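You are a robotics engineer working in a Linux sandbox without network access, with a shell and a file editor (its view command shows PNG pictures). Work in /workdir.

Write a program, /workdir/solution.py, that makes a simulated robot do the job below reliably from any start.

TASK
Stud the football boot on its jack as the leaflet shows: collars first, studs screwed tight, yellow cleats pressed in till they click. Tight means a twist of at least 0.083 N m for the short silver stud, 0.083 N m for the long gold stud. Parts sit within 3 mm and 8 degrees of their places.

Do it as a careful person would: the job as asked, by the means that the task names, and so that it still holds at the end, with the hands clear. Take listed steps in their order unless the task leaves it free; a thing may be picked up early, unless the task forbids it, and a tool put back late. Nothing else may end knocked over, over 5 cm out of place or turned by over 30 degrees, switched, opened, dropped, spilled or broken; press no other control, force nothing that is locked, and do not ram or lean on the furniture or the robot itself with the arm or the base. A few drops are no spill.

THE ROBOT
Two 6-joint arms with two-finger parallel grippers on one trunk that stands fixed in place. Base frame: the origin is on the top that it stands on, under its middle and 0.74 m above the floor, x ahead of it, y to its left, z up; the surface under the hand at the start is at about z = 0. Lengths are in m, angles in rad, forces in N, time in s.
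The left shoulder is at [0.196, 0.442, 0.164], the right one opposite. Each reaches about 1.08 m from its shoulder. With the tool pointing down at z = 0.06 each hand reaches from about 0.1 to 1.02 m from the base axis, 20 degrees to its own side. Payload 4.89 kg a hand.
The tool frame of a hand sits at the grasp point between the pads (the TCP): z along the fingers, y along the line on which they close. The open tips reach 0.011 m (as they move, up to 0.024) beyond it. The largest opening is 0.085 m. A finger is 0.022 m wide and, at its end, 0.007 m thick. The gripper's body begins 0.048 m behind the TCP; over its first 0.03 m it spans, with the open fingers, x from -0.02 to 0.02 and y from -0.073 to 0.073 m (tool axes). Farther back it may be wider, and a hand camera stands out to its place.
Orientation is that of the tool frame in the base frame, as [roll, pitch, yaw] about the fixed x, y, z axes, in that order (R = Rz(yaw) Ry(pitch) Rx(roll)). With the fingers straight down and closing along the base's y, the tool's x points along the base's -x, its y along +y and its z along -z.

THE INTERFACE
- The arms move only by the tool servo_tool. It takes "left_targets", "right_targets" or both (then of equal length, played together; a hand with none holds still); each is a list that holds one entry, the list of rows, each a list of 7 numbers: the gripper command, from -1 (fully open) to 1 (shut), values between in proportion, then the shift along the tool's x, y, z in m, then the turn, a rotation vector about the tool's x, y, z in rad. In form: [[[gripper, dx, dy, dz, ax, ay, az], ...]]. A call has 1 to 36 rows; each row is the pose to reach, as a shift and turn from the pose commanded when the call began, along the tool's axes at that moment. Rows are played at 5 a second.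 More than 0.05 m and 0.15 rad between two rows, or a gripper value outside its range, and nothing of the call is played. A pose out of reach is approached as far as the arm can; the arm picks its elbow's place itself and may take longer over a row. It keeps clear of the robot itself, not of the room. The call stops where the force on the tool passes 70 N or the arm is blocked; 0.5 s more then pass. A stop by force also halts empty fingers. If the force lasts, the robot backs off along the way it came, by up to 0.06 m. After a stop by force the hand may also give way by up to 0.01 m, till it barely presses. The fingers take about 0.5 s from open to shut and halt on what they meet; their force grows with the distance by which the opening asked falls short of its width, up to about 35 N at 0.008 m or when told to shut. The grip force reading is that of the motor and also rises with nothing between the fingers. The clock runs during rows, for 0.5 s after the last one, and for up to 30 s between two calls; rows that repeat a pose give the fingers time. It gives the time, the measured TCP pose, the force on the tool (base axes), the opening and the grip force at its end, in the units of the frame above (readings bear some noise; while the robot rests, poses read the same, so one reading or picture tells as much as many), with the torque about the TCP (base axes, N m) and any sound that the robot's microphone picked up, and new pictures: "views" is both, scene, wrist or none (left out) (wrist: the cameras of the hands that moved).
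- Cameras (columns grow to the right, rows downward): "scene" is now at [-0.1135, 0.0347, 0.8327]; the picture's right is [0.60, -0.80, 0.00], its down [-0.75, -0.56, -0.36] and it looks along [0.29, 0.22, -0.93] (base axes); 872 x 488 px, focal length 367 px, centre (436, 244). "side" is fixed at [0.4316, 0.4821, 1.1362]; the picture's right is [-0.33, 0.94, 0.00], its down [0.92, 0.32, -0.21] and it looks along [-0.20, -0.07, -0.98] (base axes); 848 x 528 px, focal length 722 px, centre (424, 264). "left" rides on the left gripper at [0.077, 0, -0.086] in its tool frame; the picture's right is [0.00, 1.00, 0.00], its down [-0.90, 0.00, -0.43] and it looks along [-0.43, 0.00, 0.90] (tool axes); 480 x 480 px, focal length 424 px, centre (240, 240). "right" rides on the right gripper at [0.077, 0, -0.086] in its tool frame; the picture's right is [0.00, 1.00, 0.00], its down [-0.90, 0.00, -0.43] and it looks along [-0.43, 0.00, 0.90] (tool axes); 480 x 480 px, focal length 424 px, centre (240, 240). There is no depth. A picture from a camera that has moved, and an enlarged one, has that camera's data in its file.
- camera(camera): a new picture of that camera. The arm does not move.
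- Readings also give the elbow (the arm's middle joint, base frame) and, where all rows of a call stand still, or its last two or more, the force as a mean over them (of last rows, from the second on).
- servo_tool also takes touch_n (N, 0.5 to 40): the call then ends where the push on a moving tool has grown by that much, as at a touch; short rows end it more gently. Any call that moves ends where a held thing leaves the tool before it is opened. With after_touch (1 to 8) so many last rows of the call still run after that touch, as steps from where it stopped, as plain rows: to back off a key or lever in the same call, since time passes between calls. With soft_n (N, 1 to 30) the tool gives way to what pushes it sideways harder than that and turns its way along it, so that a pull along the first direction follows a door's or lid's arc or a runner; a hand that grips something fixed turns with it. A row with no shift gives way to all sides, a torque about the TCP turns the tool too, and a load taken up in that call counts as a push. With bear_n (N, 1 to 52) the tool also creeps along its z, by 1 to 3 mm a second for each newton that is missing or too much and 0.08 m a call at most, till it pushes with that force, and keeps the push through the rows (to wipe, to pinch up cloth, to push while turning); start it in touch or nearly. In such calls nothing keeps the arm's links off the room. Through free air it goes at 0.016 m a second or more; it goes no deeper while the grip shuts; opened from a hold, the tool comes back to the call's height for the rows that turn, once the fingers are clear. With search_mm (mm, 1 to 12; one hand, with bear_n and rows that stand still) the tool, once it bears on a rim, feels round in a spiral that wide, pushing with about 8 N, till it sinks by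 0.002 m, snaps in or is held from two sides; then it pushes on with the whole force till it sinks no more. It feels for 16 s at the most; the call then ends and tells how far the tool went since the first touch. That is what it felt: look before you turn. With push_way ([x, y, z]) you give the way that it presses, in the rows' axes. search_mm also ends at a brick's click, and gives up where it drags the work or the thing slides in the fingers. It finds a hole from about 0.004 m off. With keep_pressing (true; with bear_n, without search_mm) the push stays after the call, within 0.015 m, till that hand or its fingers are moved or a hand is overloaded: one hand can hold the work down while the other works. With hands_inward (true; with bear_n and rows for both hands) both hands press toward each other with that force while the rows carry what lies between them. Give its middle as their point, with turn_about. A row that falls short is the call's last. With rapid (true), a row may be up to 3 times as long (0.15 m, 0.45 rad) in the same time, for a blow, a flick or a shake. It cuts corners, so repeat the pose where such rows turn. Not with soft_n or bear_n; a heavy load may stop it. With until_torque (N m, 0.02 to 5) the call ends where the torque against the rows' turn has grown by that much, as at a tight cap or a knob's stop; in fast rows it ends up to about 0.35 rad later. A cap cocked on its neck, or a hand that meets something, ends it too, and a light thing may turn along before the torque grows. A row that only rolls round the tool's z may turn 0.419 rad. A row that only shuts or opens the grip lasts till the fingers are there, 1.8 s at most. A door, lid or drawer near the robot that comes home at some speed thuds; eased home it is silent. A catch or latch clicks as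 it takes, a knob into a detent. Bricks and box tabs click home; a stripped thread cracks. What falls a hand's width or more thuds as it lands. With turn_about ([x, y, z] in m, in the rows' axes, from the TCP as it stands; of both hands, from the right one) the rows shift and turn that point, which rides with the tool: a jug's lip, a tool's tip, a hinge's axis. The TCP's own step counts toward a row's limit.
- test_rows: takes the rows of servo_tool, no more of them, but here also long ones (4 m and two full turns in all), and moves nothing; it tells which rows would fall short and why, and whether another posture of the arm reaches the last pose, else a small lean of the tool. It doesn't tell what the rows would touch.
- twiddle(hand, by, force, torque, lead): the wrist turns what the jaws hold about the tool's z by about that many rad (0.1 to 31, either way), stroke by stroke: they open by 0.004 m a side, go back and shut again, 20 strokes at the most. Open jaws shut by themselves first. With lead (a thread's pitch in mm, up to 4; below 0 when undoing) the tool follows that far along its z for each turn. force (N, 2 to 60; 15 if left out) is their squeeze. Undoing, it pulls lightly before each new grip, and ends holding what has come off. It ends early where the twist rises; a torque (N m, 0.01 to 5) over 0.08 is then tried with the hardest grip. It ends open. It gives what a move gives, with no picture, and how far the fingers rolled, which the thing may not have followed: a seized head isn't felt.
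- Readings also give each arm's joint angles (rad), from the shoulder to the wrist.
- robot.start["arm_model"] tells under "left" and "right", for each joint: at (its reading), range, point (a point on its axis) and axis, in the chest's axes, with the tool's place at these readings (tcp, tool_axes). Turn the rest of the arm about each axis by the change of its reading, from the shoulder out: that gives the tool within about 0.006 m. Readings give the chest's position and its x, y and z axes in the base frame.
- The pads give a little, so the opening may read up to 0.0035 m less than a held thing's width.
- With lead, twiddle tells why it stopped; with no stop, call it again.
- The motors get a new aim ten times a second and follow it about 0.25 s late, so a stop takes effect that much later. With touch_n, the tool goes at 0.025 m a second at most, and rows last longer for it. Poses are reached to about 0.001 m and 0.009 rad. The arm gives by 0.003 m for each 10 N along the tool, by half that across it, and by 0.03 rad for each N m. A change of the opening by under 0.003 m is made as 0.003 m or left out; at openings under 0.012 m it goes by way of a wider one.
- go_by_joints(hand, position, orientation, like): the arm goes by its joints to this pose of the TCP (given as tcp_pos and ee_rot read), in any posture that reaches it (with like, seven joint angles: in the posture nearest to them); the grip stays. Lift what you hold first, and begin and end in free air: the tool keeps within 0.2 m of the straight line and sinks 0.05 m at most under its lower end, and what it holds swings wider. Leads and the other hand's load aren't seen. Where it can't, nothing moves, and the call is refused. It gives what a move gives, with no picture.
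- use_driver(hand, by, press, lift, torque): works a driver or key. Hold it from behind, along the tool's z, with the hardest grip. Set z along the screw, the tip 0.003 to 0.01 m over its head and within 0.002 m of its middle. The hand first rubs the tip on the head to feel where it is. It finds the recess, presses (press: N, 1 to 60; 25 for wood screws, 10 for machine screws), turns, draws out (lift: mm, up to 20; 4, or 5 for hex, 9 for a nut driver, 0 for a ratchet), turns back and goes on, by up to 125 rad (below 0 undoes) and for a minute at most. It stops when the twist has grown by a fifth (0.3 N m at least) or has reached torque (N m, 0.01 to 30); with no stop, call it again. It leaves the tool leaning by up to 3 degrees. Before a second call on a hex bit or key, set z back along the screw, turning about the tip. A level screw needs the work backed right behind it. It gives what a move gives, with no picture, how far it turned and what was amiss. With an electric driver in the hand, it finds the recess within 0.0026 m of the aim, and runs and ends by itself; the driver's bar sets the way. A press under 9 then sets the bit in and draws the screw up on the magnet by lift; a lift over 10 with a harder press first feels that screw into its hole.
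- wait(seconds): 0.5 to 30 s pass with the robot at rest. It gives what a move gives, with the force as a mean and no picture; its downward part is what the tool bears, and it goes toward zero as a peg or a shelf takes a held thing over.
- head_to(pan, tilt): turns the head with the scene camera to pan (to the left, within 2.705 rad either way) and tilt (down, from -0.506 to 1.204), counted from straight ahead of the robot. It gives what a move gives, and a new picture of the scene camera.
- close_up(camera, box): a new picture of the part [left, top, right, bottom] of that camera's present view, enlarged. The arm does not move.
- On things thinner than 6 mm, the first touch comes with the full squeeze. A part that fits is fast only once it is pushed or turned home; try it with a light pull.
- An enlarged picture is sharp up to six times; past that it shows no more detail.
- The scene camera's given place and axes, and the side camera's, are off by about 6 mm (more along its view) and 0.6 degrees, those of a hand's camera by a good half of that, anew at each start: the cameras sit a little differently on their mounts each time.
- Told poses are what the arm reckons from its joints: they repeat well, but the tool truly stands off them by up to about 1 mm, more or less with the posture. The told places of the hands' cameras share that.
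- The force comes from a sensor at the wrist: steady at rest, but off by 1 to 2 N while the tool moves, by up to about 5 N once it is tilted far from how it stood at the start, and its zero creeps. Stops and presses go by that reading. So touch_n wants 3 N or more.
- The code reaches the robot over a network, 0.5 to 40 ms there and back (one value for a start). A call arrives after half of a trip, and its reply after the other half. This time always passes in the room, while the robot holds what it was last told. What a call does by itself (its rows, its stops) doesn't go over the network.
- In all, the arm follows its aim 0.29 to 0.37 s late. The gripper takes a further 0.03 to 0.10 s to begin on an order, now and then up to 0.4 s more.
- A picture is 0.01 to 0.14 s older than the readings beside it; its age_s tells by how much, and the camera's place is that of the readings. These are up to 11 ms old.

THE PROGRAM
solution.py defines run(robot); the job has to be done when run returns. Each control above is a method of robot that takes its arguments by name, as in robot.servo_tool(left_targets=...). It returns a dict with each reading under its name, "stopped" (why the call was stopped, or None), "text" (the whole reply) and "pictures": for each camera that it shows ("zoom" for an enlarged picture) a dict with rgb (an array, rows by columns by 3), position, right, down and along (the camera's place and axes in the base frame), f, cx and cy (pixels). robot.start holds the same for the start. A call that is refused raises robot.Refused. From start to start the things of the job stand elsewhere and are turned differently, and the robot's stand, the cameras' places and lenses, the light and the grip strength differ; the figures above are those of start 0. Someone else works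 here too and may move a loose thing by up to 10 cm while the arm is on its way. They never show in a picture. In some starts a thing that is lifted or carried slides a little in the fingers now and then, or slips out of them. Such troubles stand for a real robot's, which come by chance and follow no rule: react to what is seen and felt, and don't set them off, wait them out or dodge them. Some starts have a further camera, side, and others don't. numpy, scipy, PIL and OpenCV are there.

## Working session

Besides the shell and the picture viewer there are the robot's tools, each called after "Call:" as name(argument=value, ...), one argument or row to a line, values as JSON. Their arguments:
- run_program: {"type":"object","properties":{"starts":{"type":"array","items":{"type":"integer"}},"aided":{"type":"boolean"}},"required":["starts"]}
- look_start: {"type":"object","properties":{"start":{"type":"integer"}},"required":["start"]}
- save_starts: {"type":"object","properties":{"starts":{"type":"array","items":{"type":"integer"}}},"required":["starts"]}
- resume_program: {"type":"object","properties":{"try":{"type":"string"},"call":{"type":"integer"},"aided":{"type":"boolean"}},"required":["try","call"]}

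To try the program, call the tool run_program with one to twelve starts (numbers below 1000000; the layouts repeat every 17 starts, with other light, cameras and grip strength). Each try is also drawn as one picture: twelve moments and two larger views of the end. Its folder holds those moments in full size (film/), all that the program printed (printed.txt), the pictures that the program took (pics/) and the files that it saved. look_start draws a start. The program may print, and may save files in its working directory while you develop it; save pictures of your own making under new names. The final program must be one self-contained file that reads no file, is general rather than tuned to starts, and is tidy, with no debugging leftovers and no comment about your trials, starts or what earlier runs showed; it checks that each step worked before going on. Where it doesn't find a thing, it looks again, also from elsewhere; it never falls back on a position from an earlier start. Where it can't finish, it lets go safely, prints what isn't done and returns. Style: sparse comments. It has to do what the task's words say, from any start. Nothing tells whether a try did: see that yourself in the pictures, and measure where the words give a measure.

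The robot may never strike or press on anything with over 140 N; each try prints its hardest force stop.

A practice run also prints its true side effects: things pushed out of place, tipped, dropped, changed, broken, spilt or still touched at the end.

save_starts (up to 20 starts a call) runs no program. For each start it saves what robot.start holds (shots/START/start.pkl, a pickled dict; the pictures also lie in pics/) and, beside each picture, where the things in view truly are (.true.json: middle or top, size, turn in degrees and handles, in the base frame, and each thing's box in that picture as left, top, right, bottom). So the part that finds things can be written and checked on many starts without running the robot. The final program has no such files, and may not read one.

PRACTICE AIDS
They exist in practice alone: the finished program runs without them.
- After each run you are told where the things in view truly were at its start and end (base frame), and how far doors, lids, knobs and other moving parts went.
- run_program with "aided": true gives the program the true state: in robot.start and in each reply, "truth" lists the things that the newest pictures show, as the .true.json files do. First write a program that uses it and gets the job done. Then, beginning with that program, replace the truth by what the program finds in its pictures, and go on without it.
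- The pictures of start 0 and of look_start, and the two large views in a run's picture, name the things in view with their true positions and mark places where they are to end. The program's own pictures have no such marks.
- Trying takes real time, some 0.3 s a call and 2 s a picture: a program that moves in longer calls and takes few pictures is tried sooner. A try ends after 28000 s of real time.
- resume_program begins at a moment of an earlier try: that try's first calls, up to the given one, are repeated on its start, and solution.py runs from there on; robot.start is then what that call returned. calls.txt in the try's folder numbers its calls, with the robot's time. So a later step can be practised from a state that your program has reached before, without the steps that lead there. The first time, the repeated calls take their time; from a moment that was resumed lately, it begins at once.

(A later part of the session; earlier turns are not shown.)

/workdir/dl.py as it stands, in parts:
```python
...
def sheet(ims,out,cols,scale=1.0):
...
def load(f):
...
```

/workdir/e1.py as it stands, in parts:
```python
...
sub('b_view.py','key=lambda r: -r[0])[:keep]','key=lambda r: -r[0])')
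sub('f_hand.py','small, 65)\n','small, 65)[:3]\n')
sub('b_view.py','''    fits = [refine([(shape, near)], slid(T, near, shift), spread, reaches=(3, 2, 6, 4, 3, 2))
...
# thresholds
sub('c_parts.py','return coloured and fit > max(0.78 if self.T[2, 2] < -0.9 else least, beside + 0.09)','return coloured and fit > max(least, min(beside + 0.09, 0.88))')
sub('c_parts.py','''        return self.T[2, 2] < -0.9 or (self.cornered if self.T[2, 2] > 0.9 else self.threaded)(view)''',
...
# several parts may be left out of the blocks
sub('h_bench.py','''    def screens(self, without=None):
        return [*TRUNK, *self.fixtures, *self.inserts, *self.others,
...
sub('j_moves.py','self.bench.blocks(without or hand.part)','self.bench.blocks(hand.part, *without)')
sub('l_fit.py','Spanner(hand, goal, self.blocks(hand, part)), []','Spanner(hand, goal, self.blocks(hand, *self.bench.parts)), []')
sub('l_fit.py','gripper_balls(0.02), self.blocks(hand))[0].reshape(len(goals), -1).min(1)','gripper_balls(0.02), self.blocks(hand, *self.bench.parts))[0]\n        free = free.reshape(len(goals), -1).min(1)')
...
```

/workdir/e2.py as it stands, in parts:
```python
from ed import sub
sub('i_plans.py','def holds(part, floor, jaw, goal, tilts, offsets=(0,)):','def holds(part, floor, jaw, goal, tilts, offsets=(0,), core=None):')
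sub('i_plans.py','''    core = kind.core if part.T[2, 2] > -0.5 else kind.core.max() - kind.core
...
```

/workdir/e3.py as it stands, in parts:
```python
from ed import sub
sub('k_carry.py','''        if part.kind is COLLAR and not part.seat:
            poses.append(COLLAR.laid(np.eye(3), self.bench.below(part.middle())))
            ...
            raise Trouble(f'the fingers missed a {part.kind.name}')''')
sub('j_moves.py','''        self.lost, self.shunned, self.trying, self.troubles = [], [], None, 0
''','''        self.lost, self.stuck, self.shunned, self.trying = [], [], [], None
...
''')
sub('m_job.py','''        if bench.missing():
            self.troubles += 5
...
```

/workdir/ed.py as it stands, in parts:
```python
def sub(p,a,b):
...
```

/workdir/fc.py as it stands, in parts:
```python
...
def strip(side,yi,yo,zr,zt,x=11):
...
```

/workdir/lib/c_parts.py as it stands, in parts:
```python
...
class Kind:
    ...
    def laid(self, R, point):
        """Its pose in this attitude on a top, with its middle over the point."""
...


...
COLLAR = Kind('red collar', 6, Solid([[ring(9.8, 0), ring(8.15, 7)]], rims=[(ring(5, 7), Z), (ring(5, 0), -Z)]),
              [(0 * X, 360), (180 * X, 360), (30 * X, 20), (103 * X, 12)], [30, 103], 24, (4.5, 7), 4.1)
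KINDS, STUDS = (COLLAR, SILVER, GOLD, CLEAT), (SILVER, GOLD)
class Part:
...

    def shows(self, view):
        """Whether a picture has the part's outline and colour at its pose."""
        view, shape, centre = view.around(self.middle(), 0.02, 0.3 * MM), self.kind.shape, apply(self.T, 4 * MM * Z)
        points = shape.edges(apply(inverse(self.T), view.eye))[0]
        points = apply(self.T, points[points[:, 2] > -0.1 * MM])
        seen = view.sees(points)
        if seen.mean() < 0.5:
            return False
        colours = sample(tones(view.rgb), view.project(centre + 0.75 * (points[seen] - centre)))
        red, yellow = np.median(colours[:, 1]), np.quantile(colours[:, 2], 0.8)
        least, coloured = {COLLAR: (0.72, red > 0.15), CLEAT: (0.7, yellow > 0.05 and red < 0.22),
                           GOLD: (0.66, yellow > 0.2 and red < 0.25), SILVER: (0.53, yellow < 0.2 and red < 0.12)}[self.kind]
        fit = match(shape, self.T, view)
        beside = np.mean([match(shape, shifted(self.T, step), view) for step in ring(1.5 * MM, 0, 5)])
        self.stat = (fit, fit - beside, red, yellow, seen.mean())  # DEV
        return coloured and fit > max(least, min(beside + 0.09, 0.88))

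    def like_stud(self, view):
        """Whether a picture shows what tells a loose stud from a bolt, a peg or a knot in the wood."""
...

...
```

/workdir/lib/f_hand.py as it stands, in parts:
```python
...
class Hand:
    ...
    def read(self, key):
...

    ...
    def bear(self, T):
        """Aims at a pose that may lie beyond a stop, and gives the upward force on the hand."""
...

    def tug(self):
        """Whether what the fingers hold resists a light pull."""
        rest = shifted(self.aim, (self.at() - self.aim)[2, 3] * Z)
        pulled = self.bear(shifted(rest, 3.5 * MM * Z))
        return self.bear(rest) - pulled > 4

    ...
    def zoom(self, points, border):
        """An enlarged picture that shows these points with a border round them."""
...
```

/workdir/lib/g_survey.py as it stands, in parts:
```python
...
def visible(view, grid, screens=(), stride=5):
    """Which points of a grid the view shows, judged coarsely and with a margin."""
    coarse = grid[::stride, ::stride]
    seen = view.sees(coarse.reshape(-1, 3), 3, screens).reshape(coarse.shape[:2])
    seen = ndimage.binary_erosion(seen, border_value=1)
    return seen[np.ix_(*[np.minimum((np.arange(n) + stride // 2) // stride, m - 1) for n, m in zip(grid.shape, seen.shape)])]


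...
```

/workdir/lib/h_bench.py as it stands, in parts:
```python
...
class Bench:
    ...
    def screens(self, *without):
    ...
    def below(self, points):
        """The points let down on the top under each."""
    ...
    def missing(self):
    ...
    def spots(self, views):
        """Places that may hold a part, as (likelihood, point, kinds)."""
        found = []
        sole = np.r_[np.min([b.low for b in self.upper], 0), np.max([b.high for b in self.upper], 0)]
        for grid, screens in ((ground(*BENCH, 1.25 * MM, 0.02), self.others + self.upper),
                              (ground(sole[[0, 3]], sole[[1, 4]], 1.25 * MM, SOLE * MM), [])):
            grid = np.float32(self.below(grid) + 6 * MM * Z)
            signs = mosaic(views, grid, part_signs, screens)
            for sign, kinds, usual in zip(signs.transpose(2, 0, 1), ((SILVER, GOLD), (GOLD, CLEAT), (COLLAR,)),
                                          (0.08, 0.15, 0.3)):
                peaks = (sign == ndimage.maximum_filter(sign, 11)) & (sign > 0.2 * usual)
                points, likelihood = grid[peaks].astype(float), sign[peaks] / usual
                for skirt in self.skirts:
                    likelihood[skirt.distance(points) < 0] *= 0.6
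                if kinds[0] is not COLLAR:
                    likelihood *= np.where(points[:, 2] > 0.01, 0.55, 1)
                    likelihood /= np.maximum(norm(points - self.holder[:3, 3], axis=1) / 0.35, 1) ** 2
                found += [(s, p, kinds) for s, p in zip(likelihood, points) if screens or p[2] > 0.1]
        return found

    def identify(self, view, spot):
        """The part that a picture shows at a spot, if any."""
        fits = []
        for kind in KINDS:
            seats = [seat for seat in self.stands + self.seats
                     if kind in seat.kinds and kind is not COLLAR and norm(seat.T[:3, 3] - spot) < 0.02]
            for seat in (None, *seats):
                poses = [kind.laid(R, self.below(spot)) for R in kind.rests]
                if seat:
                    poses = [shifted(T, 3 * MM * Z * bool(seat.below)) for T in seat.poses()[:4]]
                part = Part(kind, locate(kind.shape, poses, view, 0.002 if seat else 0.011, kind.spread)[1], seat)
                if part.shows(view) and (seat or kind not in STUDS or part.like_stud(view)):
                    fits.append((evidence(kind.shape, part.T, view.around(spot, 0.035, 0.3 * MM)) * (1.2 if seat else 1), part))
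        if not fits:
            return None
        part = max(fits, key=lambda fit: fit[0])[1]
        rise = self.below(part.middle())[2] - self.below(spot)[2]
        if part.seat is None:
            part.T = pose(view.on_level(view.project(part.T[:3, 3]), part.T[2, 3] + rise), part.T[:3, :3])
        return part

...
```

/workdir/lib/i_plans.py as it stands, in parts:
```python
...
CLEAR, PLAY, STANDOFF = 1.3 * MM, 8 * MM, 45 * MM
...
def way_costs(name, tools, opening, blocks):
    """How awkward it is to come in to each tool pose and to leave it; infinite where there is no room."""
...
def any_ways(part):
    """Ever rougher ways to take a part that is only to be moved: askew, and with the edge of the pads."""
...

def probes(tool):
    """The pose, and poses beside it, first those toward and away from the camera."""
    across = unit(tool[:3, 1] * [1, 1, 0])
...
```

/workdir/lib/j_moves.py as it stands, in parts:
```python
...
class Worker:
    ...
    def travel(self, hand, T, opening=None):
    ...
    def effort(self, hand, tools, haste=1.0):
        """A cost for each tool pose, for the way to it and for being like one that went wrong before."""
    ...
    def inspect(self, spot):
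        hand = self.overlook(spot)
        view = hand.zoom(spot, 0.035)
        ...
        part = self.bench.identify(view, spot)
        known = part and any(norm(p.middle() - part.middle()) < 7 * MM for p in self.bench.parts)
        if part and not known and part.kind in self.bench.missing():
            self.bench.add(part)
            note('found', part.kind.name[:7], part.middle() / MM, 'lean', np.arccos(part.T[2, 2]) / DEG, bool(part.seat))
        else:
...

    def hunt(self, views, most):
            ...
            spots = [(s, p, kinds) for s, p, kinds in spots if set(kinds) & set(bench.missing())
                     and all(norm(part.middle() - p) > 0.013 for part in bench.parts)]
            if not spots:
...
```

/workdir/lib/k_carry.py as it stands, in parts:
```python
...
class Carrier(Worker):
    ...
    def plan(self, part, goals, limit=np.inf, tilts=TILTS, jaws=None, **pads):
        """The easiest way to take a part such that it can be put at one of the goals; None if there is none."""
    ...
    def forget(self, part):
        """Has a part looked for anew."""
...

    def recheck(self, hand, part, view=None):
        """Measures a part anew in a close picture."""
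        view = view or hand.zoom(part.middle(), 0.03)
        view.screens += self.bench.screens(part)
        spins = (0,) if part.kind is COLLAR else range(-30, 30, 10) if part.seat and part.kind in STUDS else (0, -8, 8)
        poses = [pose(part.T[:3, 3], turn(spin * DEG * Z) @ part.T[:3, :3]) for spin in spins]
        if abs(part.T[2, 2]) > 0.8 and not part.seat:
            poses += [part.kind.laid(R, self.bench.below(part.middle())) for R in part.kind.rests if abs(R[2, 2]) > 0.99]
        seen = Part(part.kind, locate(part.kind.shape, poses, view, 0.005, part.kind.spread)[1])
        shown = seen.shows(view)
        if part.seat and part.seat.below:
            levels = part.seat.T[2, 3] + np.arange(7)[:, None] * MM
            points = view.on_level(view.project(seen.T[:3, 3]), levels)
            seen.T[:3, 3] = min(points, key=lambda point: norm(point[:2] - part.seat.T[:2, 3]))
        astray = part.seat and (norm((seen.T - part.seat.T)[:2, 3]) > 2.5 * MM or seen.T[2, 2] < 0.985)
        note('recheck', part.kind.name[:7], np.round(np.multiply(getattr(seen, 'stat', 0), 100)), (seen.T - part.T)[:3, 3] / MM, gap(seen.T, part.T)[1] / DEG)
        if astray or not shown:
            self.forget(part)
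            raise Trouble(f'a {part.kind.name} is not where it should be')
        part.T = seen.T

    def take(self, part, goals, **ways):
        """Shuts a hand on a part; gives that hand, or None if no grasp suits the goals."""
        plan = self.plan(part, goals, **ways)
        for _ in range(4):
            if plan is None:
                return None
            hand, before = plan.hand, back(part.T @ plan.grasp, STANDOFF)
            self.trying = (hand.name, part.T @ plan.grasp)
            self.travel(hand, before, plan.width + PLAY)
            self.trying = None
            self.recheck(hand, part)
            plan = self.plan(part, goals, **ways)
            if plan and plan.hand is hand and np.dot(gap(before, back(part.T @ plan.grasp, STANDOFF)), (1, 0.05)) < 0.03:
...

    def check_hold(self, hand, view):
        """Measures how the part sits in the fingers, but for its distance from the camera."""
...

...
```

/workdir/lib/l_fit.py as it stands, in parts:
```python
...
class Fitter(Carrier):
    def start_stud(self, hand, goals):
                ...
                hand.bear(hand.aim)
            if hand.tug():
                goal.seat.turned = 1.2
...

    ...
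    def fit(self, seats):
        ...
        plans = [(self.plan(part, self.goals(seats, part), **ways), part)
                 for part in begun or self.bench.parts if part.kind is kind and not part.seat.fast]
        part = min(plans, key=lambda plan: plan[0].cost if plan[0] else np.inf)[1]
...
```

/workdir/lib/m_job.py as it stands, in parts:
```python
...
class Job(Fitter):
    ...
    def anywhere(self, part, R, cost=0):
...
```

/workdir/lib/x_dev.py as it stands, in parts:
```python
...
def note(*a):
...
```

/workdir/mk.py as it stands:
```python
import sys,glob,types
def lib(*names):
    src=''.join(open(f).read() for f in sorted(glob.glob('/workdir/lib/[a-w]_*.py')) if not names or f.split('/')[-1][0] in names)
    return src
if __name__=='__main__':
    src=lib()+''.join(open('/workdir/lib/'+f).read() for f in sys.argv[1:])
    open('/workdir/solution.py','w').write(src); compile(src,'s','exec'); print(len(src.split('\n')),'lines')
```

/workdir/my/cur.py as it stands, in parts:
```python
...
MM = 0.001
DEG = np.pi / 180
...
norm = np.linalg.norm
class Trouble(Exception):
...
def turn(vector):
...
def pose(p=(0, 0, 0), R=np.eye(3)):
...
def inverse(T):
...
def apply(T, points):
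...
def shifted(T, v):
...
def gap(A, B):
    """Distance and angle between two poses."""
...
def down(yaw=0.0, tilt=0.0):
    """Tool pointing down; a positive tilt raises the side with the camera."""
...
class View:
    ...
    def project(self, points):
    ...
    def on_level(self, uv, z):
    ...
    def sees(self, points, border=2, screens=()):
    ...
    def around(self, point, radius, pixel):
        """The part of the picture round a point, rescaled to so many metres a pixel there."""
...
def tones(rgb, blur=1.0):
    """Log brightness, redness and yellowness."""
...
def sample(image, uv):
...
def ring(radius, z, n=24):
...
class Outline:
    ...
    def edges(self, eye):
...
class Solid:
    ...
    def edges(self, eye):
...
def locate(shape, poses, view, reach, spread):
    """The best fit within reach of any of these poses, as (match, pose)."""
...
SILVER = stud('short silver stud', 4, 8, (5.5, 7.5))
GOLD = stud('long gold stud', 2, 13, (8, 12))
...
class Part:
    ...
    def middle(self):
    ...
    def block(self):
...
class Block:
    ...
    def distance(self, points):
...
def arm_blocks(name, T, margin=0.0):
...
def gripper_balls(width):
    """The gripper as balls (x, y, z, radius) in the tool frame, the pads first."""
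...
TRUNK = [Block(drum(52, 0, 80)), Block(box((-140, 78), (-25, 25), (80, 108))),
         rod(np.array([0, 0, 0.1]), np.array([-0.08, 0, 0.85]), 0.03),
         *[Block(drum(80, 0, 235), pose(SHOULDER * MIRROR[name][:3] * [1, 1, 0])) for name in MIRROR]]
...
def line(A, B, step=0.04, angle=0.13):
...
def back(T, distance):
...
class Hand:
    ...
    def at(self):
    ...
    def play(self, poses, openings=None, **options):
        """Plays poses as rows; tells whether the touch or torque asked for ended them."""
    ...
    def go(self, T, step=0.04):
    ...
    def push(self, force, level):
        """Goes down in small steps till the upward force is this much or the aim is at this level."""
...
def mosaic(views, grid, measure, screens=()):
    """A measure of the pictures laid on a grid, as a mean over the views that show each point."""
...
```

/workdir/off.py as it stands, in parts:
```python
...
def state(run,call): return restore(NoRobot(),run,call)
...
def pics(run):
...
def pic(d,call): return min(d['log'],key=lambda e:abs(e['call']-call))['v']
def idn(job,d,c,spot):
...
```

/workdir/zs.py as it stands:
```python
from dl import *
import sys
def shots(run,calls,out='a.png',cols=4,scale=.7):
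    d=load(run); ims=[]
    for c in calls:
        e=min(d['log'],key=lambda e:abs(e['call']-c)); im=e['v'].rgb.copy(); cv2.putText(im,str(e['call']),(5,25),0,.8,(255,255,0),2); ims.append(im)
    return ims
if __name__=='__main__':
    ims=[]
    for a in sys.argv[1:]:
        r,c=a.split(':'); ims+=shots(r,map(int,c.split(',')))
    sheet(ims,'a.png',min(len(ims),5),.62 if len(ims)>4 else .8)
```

```bash
cd /workdir && sn(){ awk -v a=$2 -v b=$3 '$1>=a && $1<=b && !/STATE|  tight/' runs/026_start$1/notes.txt | cut -c1-125; echo; }; sn 38 650 668; sn 38 410 432; sn 48 2100 2114; sn 35 338 366; sn 48 990 1090;  python3 zs.py 026_start38:657,660,418,422 026_start48:2102,2106,1081 026_start35:339,342,352
```

```text
657 --- yellow cleat [416.8,-39.7,4.2] relay 0
660 recheck yellow  0 [0.5,0.6,0.] 0.46
660 TROUBLE a yellow cleat is not where it should be
662 found yellow  [416.9,-39.5,4.3] lean 90.00 False
662 --- yellow cleat [416.9,-39.5,4.3] relay 0
664 recheck yellow  0 [0.1,0.,0.] 0.13
664 TROUBLE a yellow cleat is not where it should be
666 found yellow  [416.8,-40.1,4.2] lean 90.00 False
666 --- yellow cleat [416.8,-40.1,4.2] relay 0
668 recheck yellow  0 [0.3,0.8,0.] 0.74
668 TROUBLE a yellow cleat is not where it should be

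413 --- short silver stud [395.8,-243.7,27.] relay 1
416 recheck short s [79.,30.,-1.,-2.,100.] [0.3,0.3,-0.] 120.01
418 recheck short s [70.,18.,-7.,-1.,100.] [-0.4,0.8,-0.] 59.87
420 recheck short s [76.,22.,-1.,-1.,100.] [2.5,2.2,-0.8] 180.00
422 recheck short s [66.,20.,-5.,-2.,100.] [-2.2,-3.6,0.8] 180.00
422 TROUBLE no steady grasp
422 --- short silver stud [396.,-244.1,27.] relay 1
424 recheck short s [78.,29.,-1.,-2.,100.] [0.,0.3,0.] 120.33
426 recheck short s [70.,18.,-7.,-1.,100.] [-0.2,1.,-0.] 59.89
428 recheck short s [76.,22.,-1.,-1.,100.] [2.2,2.1,-0.8] 180.00
430 recheck short s [66.,20.,-5.,-2.,100.] [-2.,-3.2,0.8] 180.00
430 TROUBLE no steady grasp
430 --- short silver stud [396.1,-243.8,27.] relay 1
432 recheck short s [78.,30.,-1.,-2.,100.] [0.1,0.3,0.] 120.18

2103 === fit long gold stud False
2106 recheck long go [81.,24.,11.,55.,100.] [0.4,-0.5,-0.] 53.94
2106 TROUBLE a long gold stud is not where it should be
2108 found long go [235.7,-90.,18.9] lean 0.00 True
2108 === fit long gold stud False
2110 recheck long go [79.,25.,11.,55.,100.] [0.5,0.3,0.] 0.02
2110 TROUBLE a long gold stud is not where it should be
2112 found long go [235.9,-90.,18.9] lean 0.00 True
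2112 === fit long gold stud False
2114 recheck long go [81.,26.,11.,55.,100.] [0.,0.1,-0.] 0.30
2114 TROUBLE a long gold stud is not where it should be

339 found short s [335.,-39.5,27.] lean 0.00 False
339 --- short silver stud [335.,-39.5,27.] direct 0
342 recheck short s [70.,18.,-1.,6.,100.] [1.,-4.5,-0.] 63.82
346 pick right cost 2.13 tilt 0.00 w 15.00 0.00 [1.3,-0.4,3.3]
346 TROUBLE the fingers missed a short silver stud
349 found short s [335.3,-39.7,27.] lean 0.00 False
349 --- short silver stud [335.3,-39.7,27.] direct 0
352 recheck short s [72.,21.,-1.,6.,100.] [-1.8,-4.3,-0.] 3.43
357 pick right cost 2.13 tilt 0.00 w 15.00 0.00 [1.4,-0.4,0.8]
357 TROUBLE the fingers missed a short silver stud
360 found short s [334.3,-39.3,27.] lean 0.00 False
360 --- short silver stud [334.3,-39.3,27.] direct 0
363 recheck short s [72.,22.,-1.,6.,100.] [-1.7,-4.7,-0.] 62.96

990   set [-0.6,1.,8.4] 4.59
1075 screwed [] 58.97 -195.00 130.00
1077 TROUBLE a stud does not go down tight
1077 === fit short silver stud True
1081 recheck short s [67.,12.,57.,35.,100.] [-3.,4.9,-0.] 12.26
1081 TROUBLE a short silver stud is not where it should be
1085 found short s [319.4,153.3,124.5] lean 90.00 False
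1085 --- short silver stud [319.4,153.3,124.5] relay 0
1089 recheck short s [82.,36.,-5.,-2.,100.] [-0.1,-0.1,0.] 0.35
```

View /workdir/my/a.png

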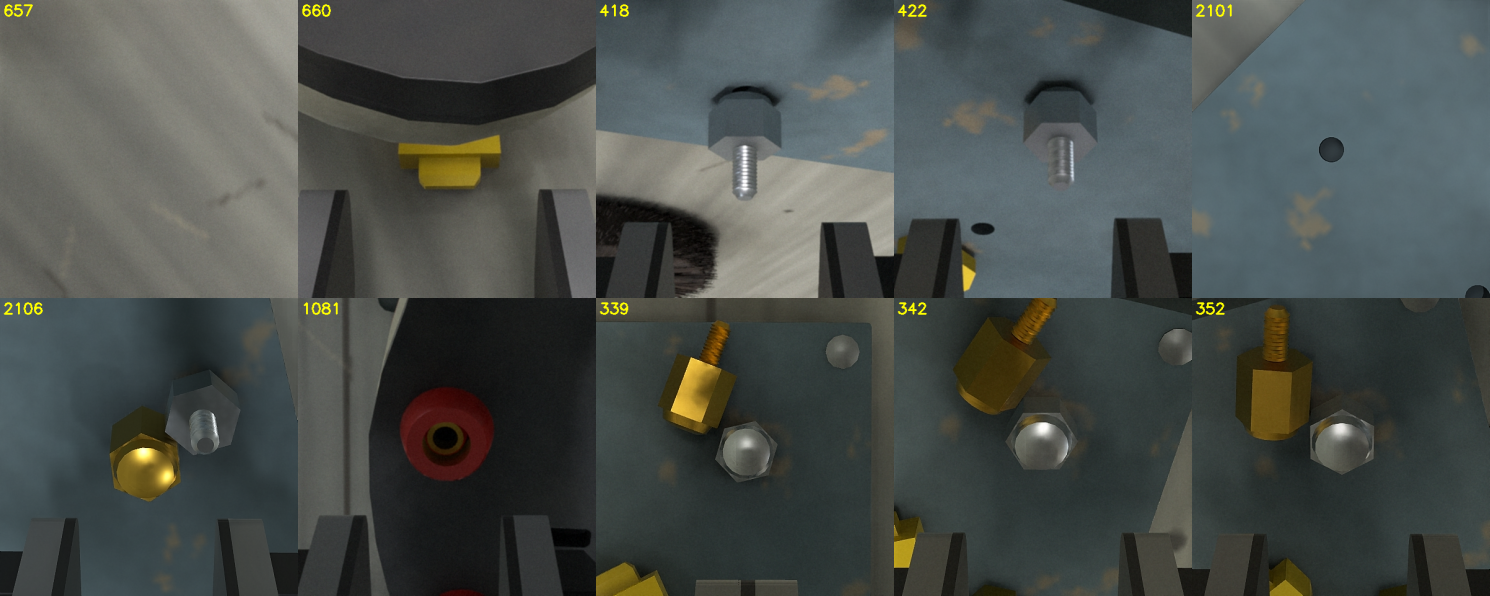

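```bash
cd /workdir && cat > r2.py <<'E'
from off import *
import glob
job=state('026_start48',2103); b=job.bench
print('holder',b.holder[:3,3],[(p.kind.name[:6],p.T[:3,3].round(4),p.seat.T[:3,3].round(4)) for p in b.parts if p.kind is GOLD])
for o in b.others[:2]: print(o.low,o.high)
job=state('026_start36',1475); b=job.bench; print('36',b.boot[:3,3],[(o.low,o.high) for o in b.others[:2]],[(p.kind.name,p.middle()) for p in b.parts if not p.seat])
R=[]
for run in sorted(glob.glob('runs/02[46]_start*')):
    d=pickle.load(open(run+'/log.pkl','rb')); tr={t['n']:t for t in d['trace']}
    L=[l.split() for l in open(run+'/notes.txt')]; S=[(int(w[0]),w) for w in L if w[1]=='set']
    for (c0,w0),(c,w) in zip(S,S[1:]):
        if 0<c-c0<9 and c+4 in tr and 'hand' in tr[c+4]:
            h=tr[c]['hand']; F=lambda n:tr[n]['reply'].get(h+'_mean force',[np.nan]*3)[2]
            idle=F(c)-float(w[3]); R.append((run[-2:],c,F(c+3)-idle,F(c+4)-idle,float(w[2].strip('[]').split(',')[2])))
R=[r for r in R if not np.isnan(r[2]+r[3])]
ok=np.array([r[2:] for r in R if r[3]-r[2]>4]); no=np.array([r[2:] for r in R if r[3]-r[2]<=4])
print(len(ok),'caught: pulled-idle',np.quantile(ok[:,0],[0,.05,.5,.9,.95,1]),'rest',np.quantile(ok[:,1],[0,.05,.5,.95,1]),'height',np.quantile(ok[:,2],[0,.05,.5,.95,1]))
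print([tuple(np.round(r[2:],1).tolist())+r[:2] for r in R if r[3]-r[2]>4 and r[2]>-4.5])
print(len(no),'not',np.quantile(no[:,0],[0,.05,.5,.95,1]))
E
python3 r2.py; python3 zs.py 026_start36:1475 026_start34:651; grep -n "1475" runs/026_start36/notes.txt | head -3
```

```text
holder [ 0.2929 -0.0899  0.    ] [('long g', array([ 0.2357, -0.0894,  0.016 ]), array([ 0.2329, -0.0895,  0.016 ])), ('long g', array([ 0.2331, -0.1391,  0.0153]), array([ 0.2326, -0.1395,  0.016 ]))]
[ 0.4313 -0.5757 -0.003 ] [ 0.632  -0.3614  0.268 ]
[ 0.4367 -0.0677 -0.003 ] [0.639  0.3689 0.2698]
36 [ 0.3549  0.2601 -0.    ] [(array([ 0.4828,  0.0244, -0.003 ]), array([0.6853, 0.4602, 0.2715])), (array([ 0.4844, -0.6027, -0.003 ]), array([ 0.6846, -0.2626,  0.268 ]))] []
86 caught: pulled-idle [-11.87   -10.5625  -7.94    -5.36    -4.48    -1.62  ] rest [-3.54   -2.4125 -0.41    2.825   6.13  ] height [3.8 4.  4.6 5.4 8.4]
[(-3.8, 2.4, 5.6, '24', 1127), (-4.4, 1.6, 4.8, '25', 1714), (-4.2, 3.3, 4.8, '28', 712), (-4.0, 2.7, 4.3, '32', 732), (-1.6, 6.1, 8.4, '48', 990)]
26 not [-0.68  -0.61   0.085  0.395  0.9  ]
411:1475 found short s [481.,155.3,6.5] lean 90.00 False
412:1475 searched 0
413:1475 STATE  t 2679.70
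```

View /workdir/my/a.png

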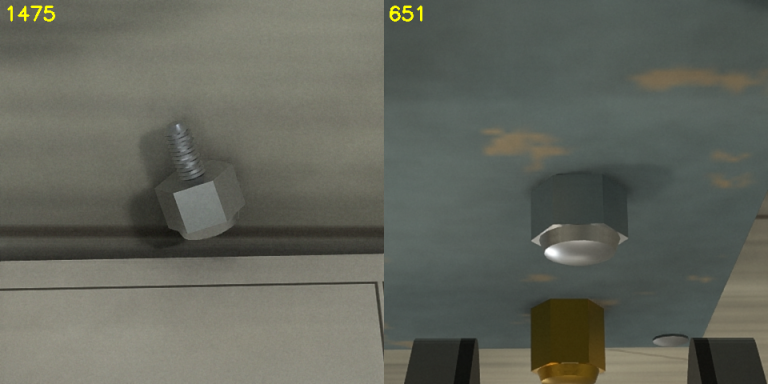

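```bash
cd /workdir && cat > e4.py <<'E'
from ed import sub
sub('c_parts.py','''    def shows(self, view):
        """Whether a picture has the part's outline and colour at its pose."""
        view, shape, centre = view.around(self.middle(), 0.02, 0.3 * MM), self.kind.shape, apply(self.T, 4 * MM * Z)
        points = shape.edges(apply(inverse(self.T), view.eye))[0]
        points = apply(self.T, points[points[:, 2] > -0.1 * MM])
        seen = view.sees(points)
        if seen.mean() < 0.5:
            return False
        colours = sample(tones(view.rgb), view.project(centre + 0.75 * (points[seen] - centre)))
''','''    def outline(self, view):
        """The points on the edges of its body that a picture should show; none if most are hidden."""
        points = self.kind.shape.edges(apply(inverse(self.T), view.eye))[0]
        points = apply(self.T, points[points[:, 2] > -0.1 * MM])
        seen = view.sees(points)
        return points[seen & (seen.mean() > 0.5)]

    def shows(self, view):
        """Whether a picture has the part's outline and colour at its pose."""
        view, shape, centre = view.around(self.middle(), 0.02, 0.3 * MM), self.kind.shape, apply(self.T, 4 * MM * Z)
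        points = self.outline(view)
        if not len(points):
            return False
        colours = sample(tones(view.rgb), view.project(centre + 0.75 * (points - centre)))
''')
sub('c_parts.py','red, yellow, seen.mean())  # DEV','red, yellow)  # DEV')
s=open('/workdir/lib/k_carry.py').read()
a=s.index('    def recheck('); b=s.index('    def take(')
s=s[:a]+'''    def recheck(self, hand, part, view=None):
        """Measures a part anew in a close picture, unless it is hidden there."""
        def best_of(poses):
            return Part(kind, locate(kind.shape, poses, view, 0.005, kind.spread)[1])

        def offset(T):
            return norm((seen.T - T)[:2, 3])

        view, kind, seat = view or hand.zoom(part.middle(), 0.03), part.kind, part.seat
        view.screens += self.bench.screens(part)
        if not len(part.outline(view)):
            return
        spins = (0,) if kind is COLLAR else range(-30, 30, 10) if seat and kind in STUDS else (0, -8, 8)
        poses = [pose(part.T[:3, 3], turn(spin * DEG * Z) @ part.T[:3, :3]) for spin in spins]
        seen = best_of(poses)
        if abs(part.T[2, 2]) > 0.8 and not seat and (kind is COLLAR or offset(part.T) > 1.5 * MM or not seen.shows(view)):
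            seen = best_of(poses + [kind.laid(R, self.bench.below(part.middle())) for R in kind.rests if abs(R[2, 2]) > 0.99])
        shown = seen.shows(view)
        if seat and seat.below:
            points = view.on_level(view.project(seen.T[:3, 3]), seat.T[2, 3] + np.arange(7)[:, None] * MM)
            seen.T[:3, 3] = min(points, key=lambda point: norm(point[:2] - seat.T[:2, 3]))
        note('recheck', part.kind.name[:7], np.round(np.multiply(getattr(seen, 'stat', 0), 100)), (seen.T - part.T)[:3, 3] / MM, gap(seen.T, part.T)[1] / DEG)
        if not shown or seat and (min(offset(seat.T), offset(part.T)) > 2.5 * MM or seen.T[2, 2] < 0.985):
            self.forget(part)
            raise Trouble(f'a {kind.name} is not where it should be')
        part.T = seen.T

'''+s[b:]
open('/workdir/lib/k_carry.py','w').write(s)
sub('k_carry.py','''            self.trying = None
            self.recheck(hand, part)
            plan''','''            self.recheck(hand, part)
            plan''')
sub('h_bench.py','''                if part.shows(view) and (seat or kind not in STUDS or part.like_stud(view)):
''','''                afloat = not seat and part.T[2, 2] > 0.99 and any(norm((s.T - part.T)[:2, 3]) < 5 * MM for s in seats)
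                if not afloat and part.shows(view) and (seat or kind not in STUDS or part.like_stud(view)):
''')
sub('f_hand.py','''    def tug(self):
        """Whether what the fingers hold resists a light pull."""''','''    def tug(self, idle=np.inf):
        """Whether what the fingers hold resists a light pull; idle is the force read in free air."""''')
sub('f_hand.py','return self.bear(rest) - pulled > 4','return min(self.bear(rest), idle) - pulled > 3')
sub('l_fit.py','            if hand.tug():','            if hand.tug(idle):')
sub('l_fit.py','if part.kind is kind and not part.seat.fast]','if part.kind is kind and part.seat and not part.seat.fast]')
sub('g_survey.py','''    """Which points of a grid the view shows, judged coarsely and with a margin."""
    coarse = grid[::stride, ::stride]
    seen = view.sees(coarse.reshape(-1, 3), 3, screens).reshape(coarse.shape[:2])
    seen = ndimage.binary_erosion(seen, border_value=1)
''','''    """Which points of a grid the view shows, judged coarsely and with a margin round the robot."""
    coarse = grid[::stride, ::stride]
    seen = ndimage.binary_erosion(view.sees(coarse.reshape(-1, 3), 3).reshape(coarse.shape[:2]), border_value=1)
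    seen[seen] = view.sees(coarse[seen], 3, screens)
''')
E
python3 e4.py; cat > r2.py <<'E'
from off import *
run='026_start48'; d=pics(run); job=state(run,1278); b=job.bench; P=np.array([.435,.296,.006])
print(b.missing()[0].name)
import glob
for c0 in (1112,1278):
    job=state(run,max(c for c in [int(f.split('_')[-1][:-4]) for f in glob.glob(f'runs/{run}/state_*')] if c<=1278)); 
W=[e for e in d['log'] if e['call']>1278 and e['box'] is None][:8]
for e in W: e['v'].screens+=[*arm_blocks(e['hand'],e['tool']),*TRUNK]
S=sorted([s for s in b.spots([e['v'] for e in W]) if COLLAR in s[2] and all(norm(p.middle()-s[1])>.013 for p in b.parts)],key=lambda s:-s[0])
print([(round(float(s),2),p.round(3).tolist()) for s,p,k in S[:8]])
Zs=[e for e in d['log'] if e['call']>1100 and e['box'] is not None and norm(e['v'].project(P)-240)<120]
print([e['call'] for e in Zs])
for e in Zs[:2]: idn(job,d,e['call'],P)
E
python3 r2.py | grep -v "short\|long\|yellow"
```

```text
[(0.47, [0.235, 0.39, 0.022]), (0.46, [0.294, 0.39, 0.022]), (0.45, [0.235, 0.439, 0.022]), (0.42, [0.295, 0.44, 0.022]), (0.4, [0.236, 0.339, 0.022]), (0.4, [0.295, 0.34, 0.022]), (0.37, [0.276, -0.441, 0.006]), (0.37, [0.276, -0.423, 0.006])]
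[]
```

```bash
cd /workdir && cat >> r2.py <<'E'
print('MISSING',[k.name[:3] for k in b.missing()],[(e['call'],e['v'].project(P).round().tolist(),bool(e['v'].sees(P[None],3)[0]),bool(e['v'].sees(P[None],3,b.others+b.upper)[0])) for e in W], [round(float(o.distance(P[None])[0]),4) for o in b.others[:2]])
ims=[]
for e in W:
    if e['v'].sees(P[None],3)[0]:
        ims.append(cv2.circle(e['v'].rgb.copy(),tuple(e['v'].project(P).astype(int).tolist()),18,(0,255,0),1))
import dl; dl.sheet(ims[:3],'a.png',3,1)
E
python3 r2.py | grep MISS
```

```text
MISSING ['sho'] [(1281, [110.0, 405.0], True, True), (1283, [108.0, 174.0], True, True), (1285, [265.0, 173.0], True, True), (1287, [264.0, 404.0], True, True), (1289, [417.0, 404.0], False, False), (1291, [423.0, 174.0], True, True), (1295, [582.0, 170.0], False, False), (1298, [576.0, 404.0], False, False)] [0.6574, 0.0045]
```

View /workdir/my/a.png

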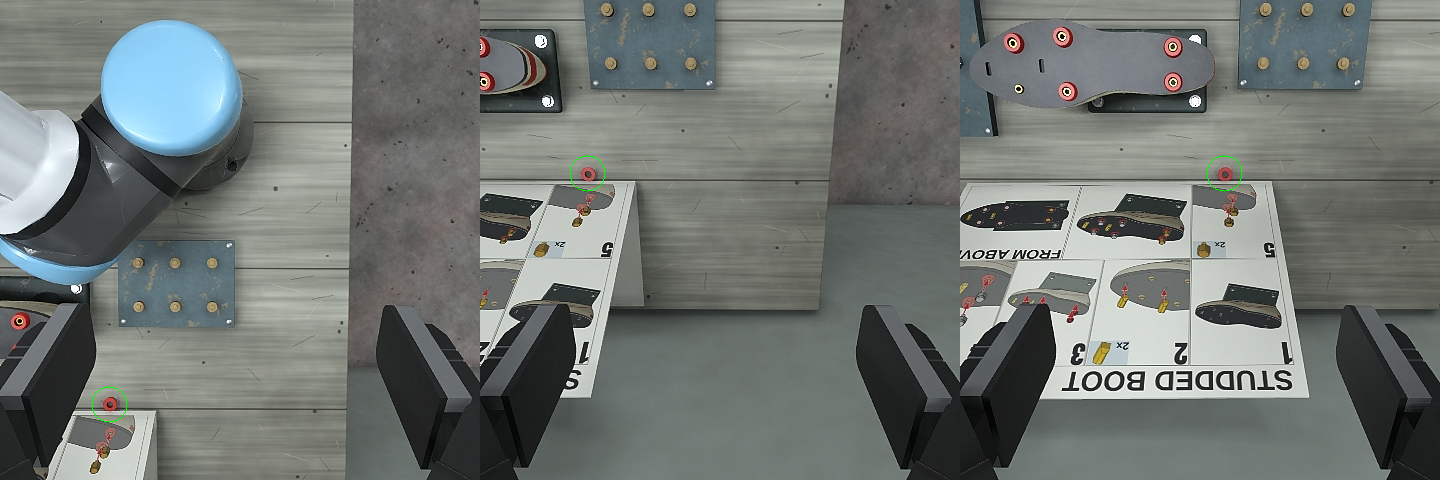

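```bash
cd /workdir && cat > e5.py <<'E'
from ed import sub
sub('h_bench.py','''            signs = mosaic(views, grid, part_signs, screens)
''','''            signs = mosaic(views, grid, part_signs, screens)
            for part in self.parts:
                signs *= (norm((grid - part.middle())[..., :2], axis=-1, keepdims=True) / 0.014).clip(0, 1) ** 2
''')
sub('h_bench.py','''        """The part that a picture shows at a spot, if any."""''','''        """The part, not yet known, that a picture shows at a spot, if any."""''')
sub('h_bench.py','''                if not afloat and part.shows(view) and (seat or kind not in STUDS or part.like_stud(view)):
''','''                known = any(norm((p.middle() - part.middle()) * [1, 1, 0.3]) < 6 * MM
                            for p in self.parts if not (seat and p.seat is seat.below is not None))
                if not (afloat or known) and part.shows(view) and (seat or kind not in STUDS or part.like_stud(view)):
''')
sub('j_moves.py','''        known = part and any(norm(p.middle() - part.middle()) < 7 * MM for p in self.bench.parts)
        if part and not known and part.kind in self.bench.missing():''','''        if part and part.kind in self.bench.missing():''')
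sub('j_moves.py',"norm(part.middle() - p) > 0.013 for part in bench.parts","norm((part.middle() - p)[:2]) > 0.01 for part in bench.parts")
sub('j_moves.py',"np.arccos(part.T[2, 2]) / DEG","np.arccos(part.T[2, 2].clip(-1, 1)) / DEG")
sub('i_plans.py','''def probes(tool):''','''def touches(point):
    """Poses of a shut hand, leaning every way, with its lowest edge on a point."""
    tips, poses = np.array([ball[:3] for ball in gripper_balls(0) if ball[3] == 0]), []
    for yaw, lean in itertools.product(range(0, 360, 20), [0 * Z, *np.vstack([ring(a * DEG, 0, 8) for a in (15, 30, 45, 62)])]):
        R = down(yaw * DEG) @ turn(lean)
        heights = tips @ R[2]
        poses.append(pose(point - R @ tips[heights < heights.min() + 0.5 * MM].mean(0), R))
    return np.array(poses)


def probes(tool):''')
sub('k_carry.py','''    def check_hold(self, hand, view):''','''    def plan_drag(self, part, goals):
        """A hand, its pose on top of a part, and a shift that brings the part to where it can be taken."""
        body, options = apply(part.T, part.kind.shape.corners), []
        tools = touches(np.r_[part.middle()[:2], body[:, 2].max()])
        blocks = {hand: self.blocks(hand, part) for hand in self.hands}
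        costs = {hand: way_costs(hand.name, tools, 0, blocks[hand]) + self.effort(hand, tools) for hand in self.hands}
        for length, way in itertools.product((0.02, 0.04, 0.07, 0.1), ring(1, 0, 12)):
            shifts = np.linspace(0, length, 6)[:, None] * way
            clear = [min(block.distance(body + shift + 2 * MM * Z).min() for block in blocks[self.hands[0]])
                     for shift in shifts]
            if min(clear[1:]) < min(clear[0] - 0.5 * MM, 0):
                continue
            start, part.T = part.T, shifted(part.T, shifts[-1])
            onward, part.T = self.plan(part, goals, **any_ways(part)[1]), start
            for hand in self.hands if onward else ():
                fit = np.argsort(costs[hand])[:min(150, np.isfinite(costs[hand]).sum())]
                total = costs[hand][fit] + sum(way_costs(hand.name, tools[fit] + pose(shift, np.zeros((3, 3))) * [[1], [1], [1], [0]], 0, blocks[hand])
                                               for shift in shifts[[2, 5]]) / 4 if len(fit) else []
                options += [(cost + onward.cost + 40 * length, hand, tools[i], shifts[-1])
                            for cost, i in zip(total, fit) if cost < np.inf]
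        return min(options, key=lambda option: option[0], default=None)

    def drag(self, part, goals):
        """Draws a part that can't be taken out of its corner, with the shut fingertips on its top."""
        if plan := self.plan_drag(part, goals):
            _, hand, tool, shift = plan
            self.trying = (hand.name, tool)
            self.travel(hand, back(tool, STANDOFF), 0)
            hand.go(back(tool, 6 * MM), 0.015)
            hand.push(hand.bear(hand.aim) + 4, tool[2, 3] - 4 * MM) if False else None
            hand.go(shifted(tool, 3 * MM * Z))
            hand.push(hand.bear(hand.aim) + 4, tool[2, 3] - 4 * MM)
            note('drag', hand.name, tool[:3, 2], shift / MM, (hand.at() - tool)[:3, 3] / MM, hand.read('mean force'))
            hand.play(line(hand.aim, shifted(hand.aim, shift), 3 * MM))
            note('  dragged', hand.read('ft_force'))
            hand.go(back(shifted(hand.aim, 6 * MM * Z), STANDOFF), 0.015)
            self.lost.append(part.middle() + shift)

    def check_hold(self, hand, view):''')
sub('k_carry.py','''            hand.go(back(tool, 6 * MM), 0.015)
            hand.push(hand.bear(hand.aim) + 4, tool[2, 3] - 4 * MM) if False else None
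            hand.go(shifted(tool, 3 * MM * Z))
''','''            hand.go(shifted(tool, 4 * MM * Z), 0.015)
''')
sub('k_carry.py','''                total = costs[hand][fit] + sum(way_costs(hand.name, tools[fit] + pose(shift, np.zeros((3, 3))) * [[1], [1], [1], [0]], 0, blocks[hand])
                                               for shift in shifts[[2, 5]]) / 4 if len(fit) else []
''','''                total = costs[hand][fit]
                for shift in shifts[[2, 5]] if len(fit) else ():
                    total += way_costs(hand.name, pose(shift) @ tools[fit], 0, blocks[hand]) / 4
''')
sub('m_job.py','''            self.forget(part)
            raise Trouble(f'a {part.kind.name} is out of reach')''','''            self.drag(part, goals)
            self.forget(part)
            raise Trouble(f'a {part.kind.name} is out of reach')''')
E
python3 e5.py; cat > r2.py <<'E'
from off import *
import time,glob
def last(run,c): return max(x for x in [int(f.split('_')[-1][:-4]) for f in glob.glob(f'runs/{run}/state_*')] if x<=c)
for run,c in (('026_start36',1487),('026_start34',700),('026_start48',740)):
    job=state(run,last(run,c)); b=job.bench
    for part in [p for p in b.parts if p.seat is None and any(norm(s-p.middle())<.01 for s in job.stuck)]:
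        t=time.time(); p=job.plan_drag(part,job.anywhere(part,part.T[:3,:3])); print(run,last(run,c),part.kind.name,part.middle(),part.T[2,2].round(2),p and (p[0].round(1),p[1].name,p[2][:3,2].round(2),p[3].round(3)),'%.1fs'%(time.time()-t))
run='026_start48'; d=pics(run); job=state(run,1278); b=job.bench; P=np.array([.223,-.096,.022])
W=[e for e in d['log'] if e['call']>1278 and e['box'] is None][:8]
for e in W: e['v'].screens+=[*arm_blocks(e['hand'],e['tool']),*TRUNK]
S=sorted([s for s in b.spots([e['v'] for e in W]) if SILVER in s[2] and all(norm((p.middle()-s[1])[:2])>.01 for p in b.parts)],key=lambda s:-s[0])
print([(i,round(float(s),2),p.round(3).tolist()) for i,(s,p,k) in enumerate(S) if norm(p-P)<.012],[round(float(s[0]),2) for s in S[:20]])
v=pic(d,2106); v.screens+=b.screens(); p=b.identify(v,P); print(p and (p.kind.name,p.middle(),p.T[2,2]))
E
python3 r2.py
```

```text
026_start36 1478 short silver stud [0.4811 0.1556 0.0065] 0.0 (np.float64(6.2), 'right', array([ 0.18,  0.68, -0.71]), array([-0.035, -0.02 ,  0.   ])) 18.8s
026_start34 655 yellow cleat [0.3657 0.1393 0.01  ] -0.0 None 24.9s
026_start48 727 red collar [0.4351 0.296  0.0035] -1.0 (np.float64(7.9), 'left', array([-0.06, -0.7 , -0.71]), array([-0.017,  0.01 ,  0.   ])) 12.8s
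[(6, 0.7, [0.219, -0.097, 0.022])] [1.21, 1.16, 0.91, 0.83, 0.81, 0.77, 0.7, 0.7, 0.7, 0.66, 0.63, 0.6, 0.58, 0.5, 0.48, 0.48, 0.47, 0.47, 0.45, 0.45]
None
```

```bash
cd /workdir && ls && wc -l lib/*.py && cat mk.py && cat ed.py
```

```text
an1.py
an10.py
an2.py
an3.py
an4.py
an5.py
an6.py
an7.py
an8.py
an9.py
ba0.py
ba1.py
cal.py
dims.py
dims2.py
dl.py
e1.py
e2.py
e3.py
e4.py
e5.py
ed.py
fc.py
fc2.py
feas.py
feas2.py
ft.py
id.py
id2.py
id3.py
id4.py
id5.py
id6.py
id7.py
id8.py
lay.py
lib
lib_bak_024
lib_v1
mc.py
mk.py
mont.py
ms.py
my
off.py
pics
pl.py
pl2.py
pl3.py
pl4.py
pl5.py
pl6.py
r1.py
r2.py
r3.py
runs
shots
solution.py
src
st.py
start0
sv.py
sv2.py
sv3.py
t1.py
t2.py
t3.py
t4.py
tb.py
tl.py
tq.py
tr.py
zs.py
   134 lib/a_geom.py
   252 lib/b_view.py
    99 lib/c_parts.py
   196 lib/d_space.py
    47 lib/e_fixtures.py
   180 lib/f_hand.py
   146 lib/g_survey.py
   128 lib/h_bench.py
    91 lib/i_plans.py
   151 lib/j_moves.py
   239 lib/k_carry.py
   148 lib/l_fit.py
   143 lib/m_job.py
    34 lib/x_boot.py
    55 lib/x_dev.py
    14 lib/x_drop.py
    84 lib/x_e1.py
    54 lib/x_hand0.py
    46 lib/x_mast.py
    28 lib/x_s2.py
    96 lib/x_s3.py
    27 lib/x_survey.py
     9 lib/x_t1.py
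    42 lib/x_t2.py
  2443 total
import sys,glob,types
def lib(*names):
    src=''.join(open(f).read() for f in sorted(glob.glob('/workdir/lib/[a-w]_*.py')) if not names or f.split('/')[-1][0] in names)
    return src
if __name__=='__main__':
    src=lib()+''.join(open('/workdir/lib/'+f).read() for f in sys.argv[1:])
    open('/workdir/solution.py','w').write(src); compile(src,'s','exec'); print(len(src.split('\n')),'lines')
def sub(p,a,b):
    s=open('/workdir/lib/'+p).read(); assert s.count(a)>=1,(p,a); open('/workdir/lib/'+p,'w').write(s.replace(a,b))
```

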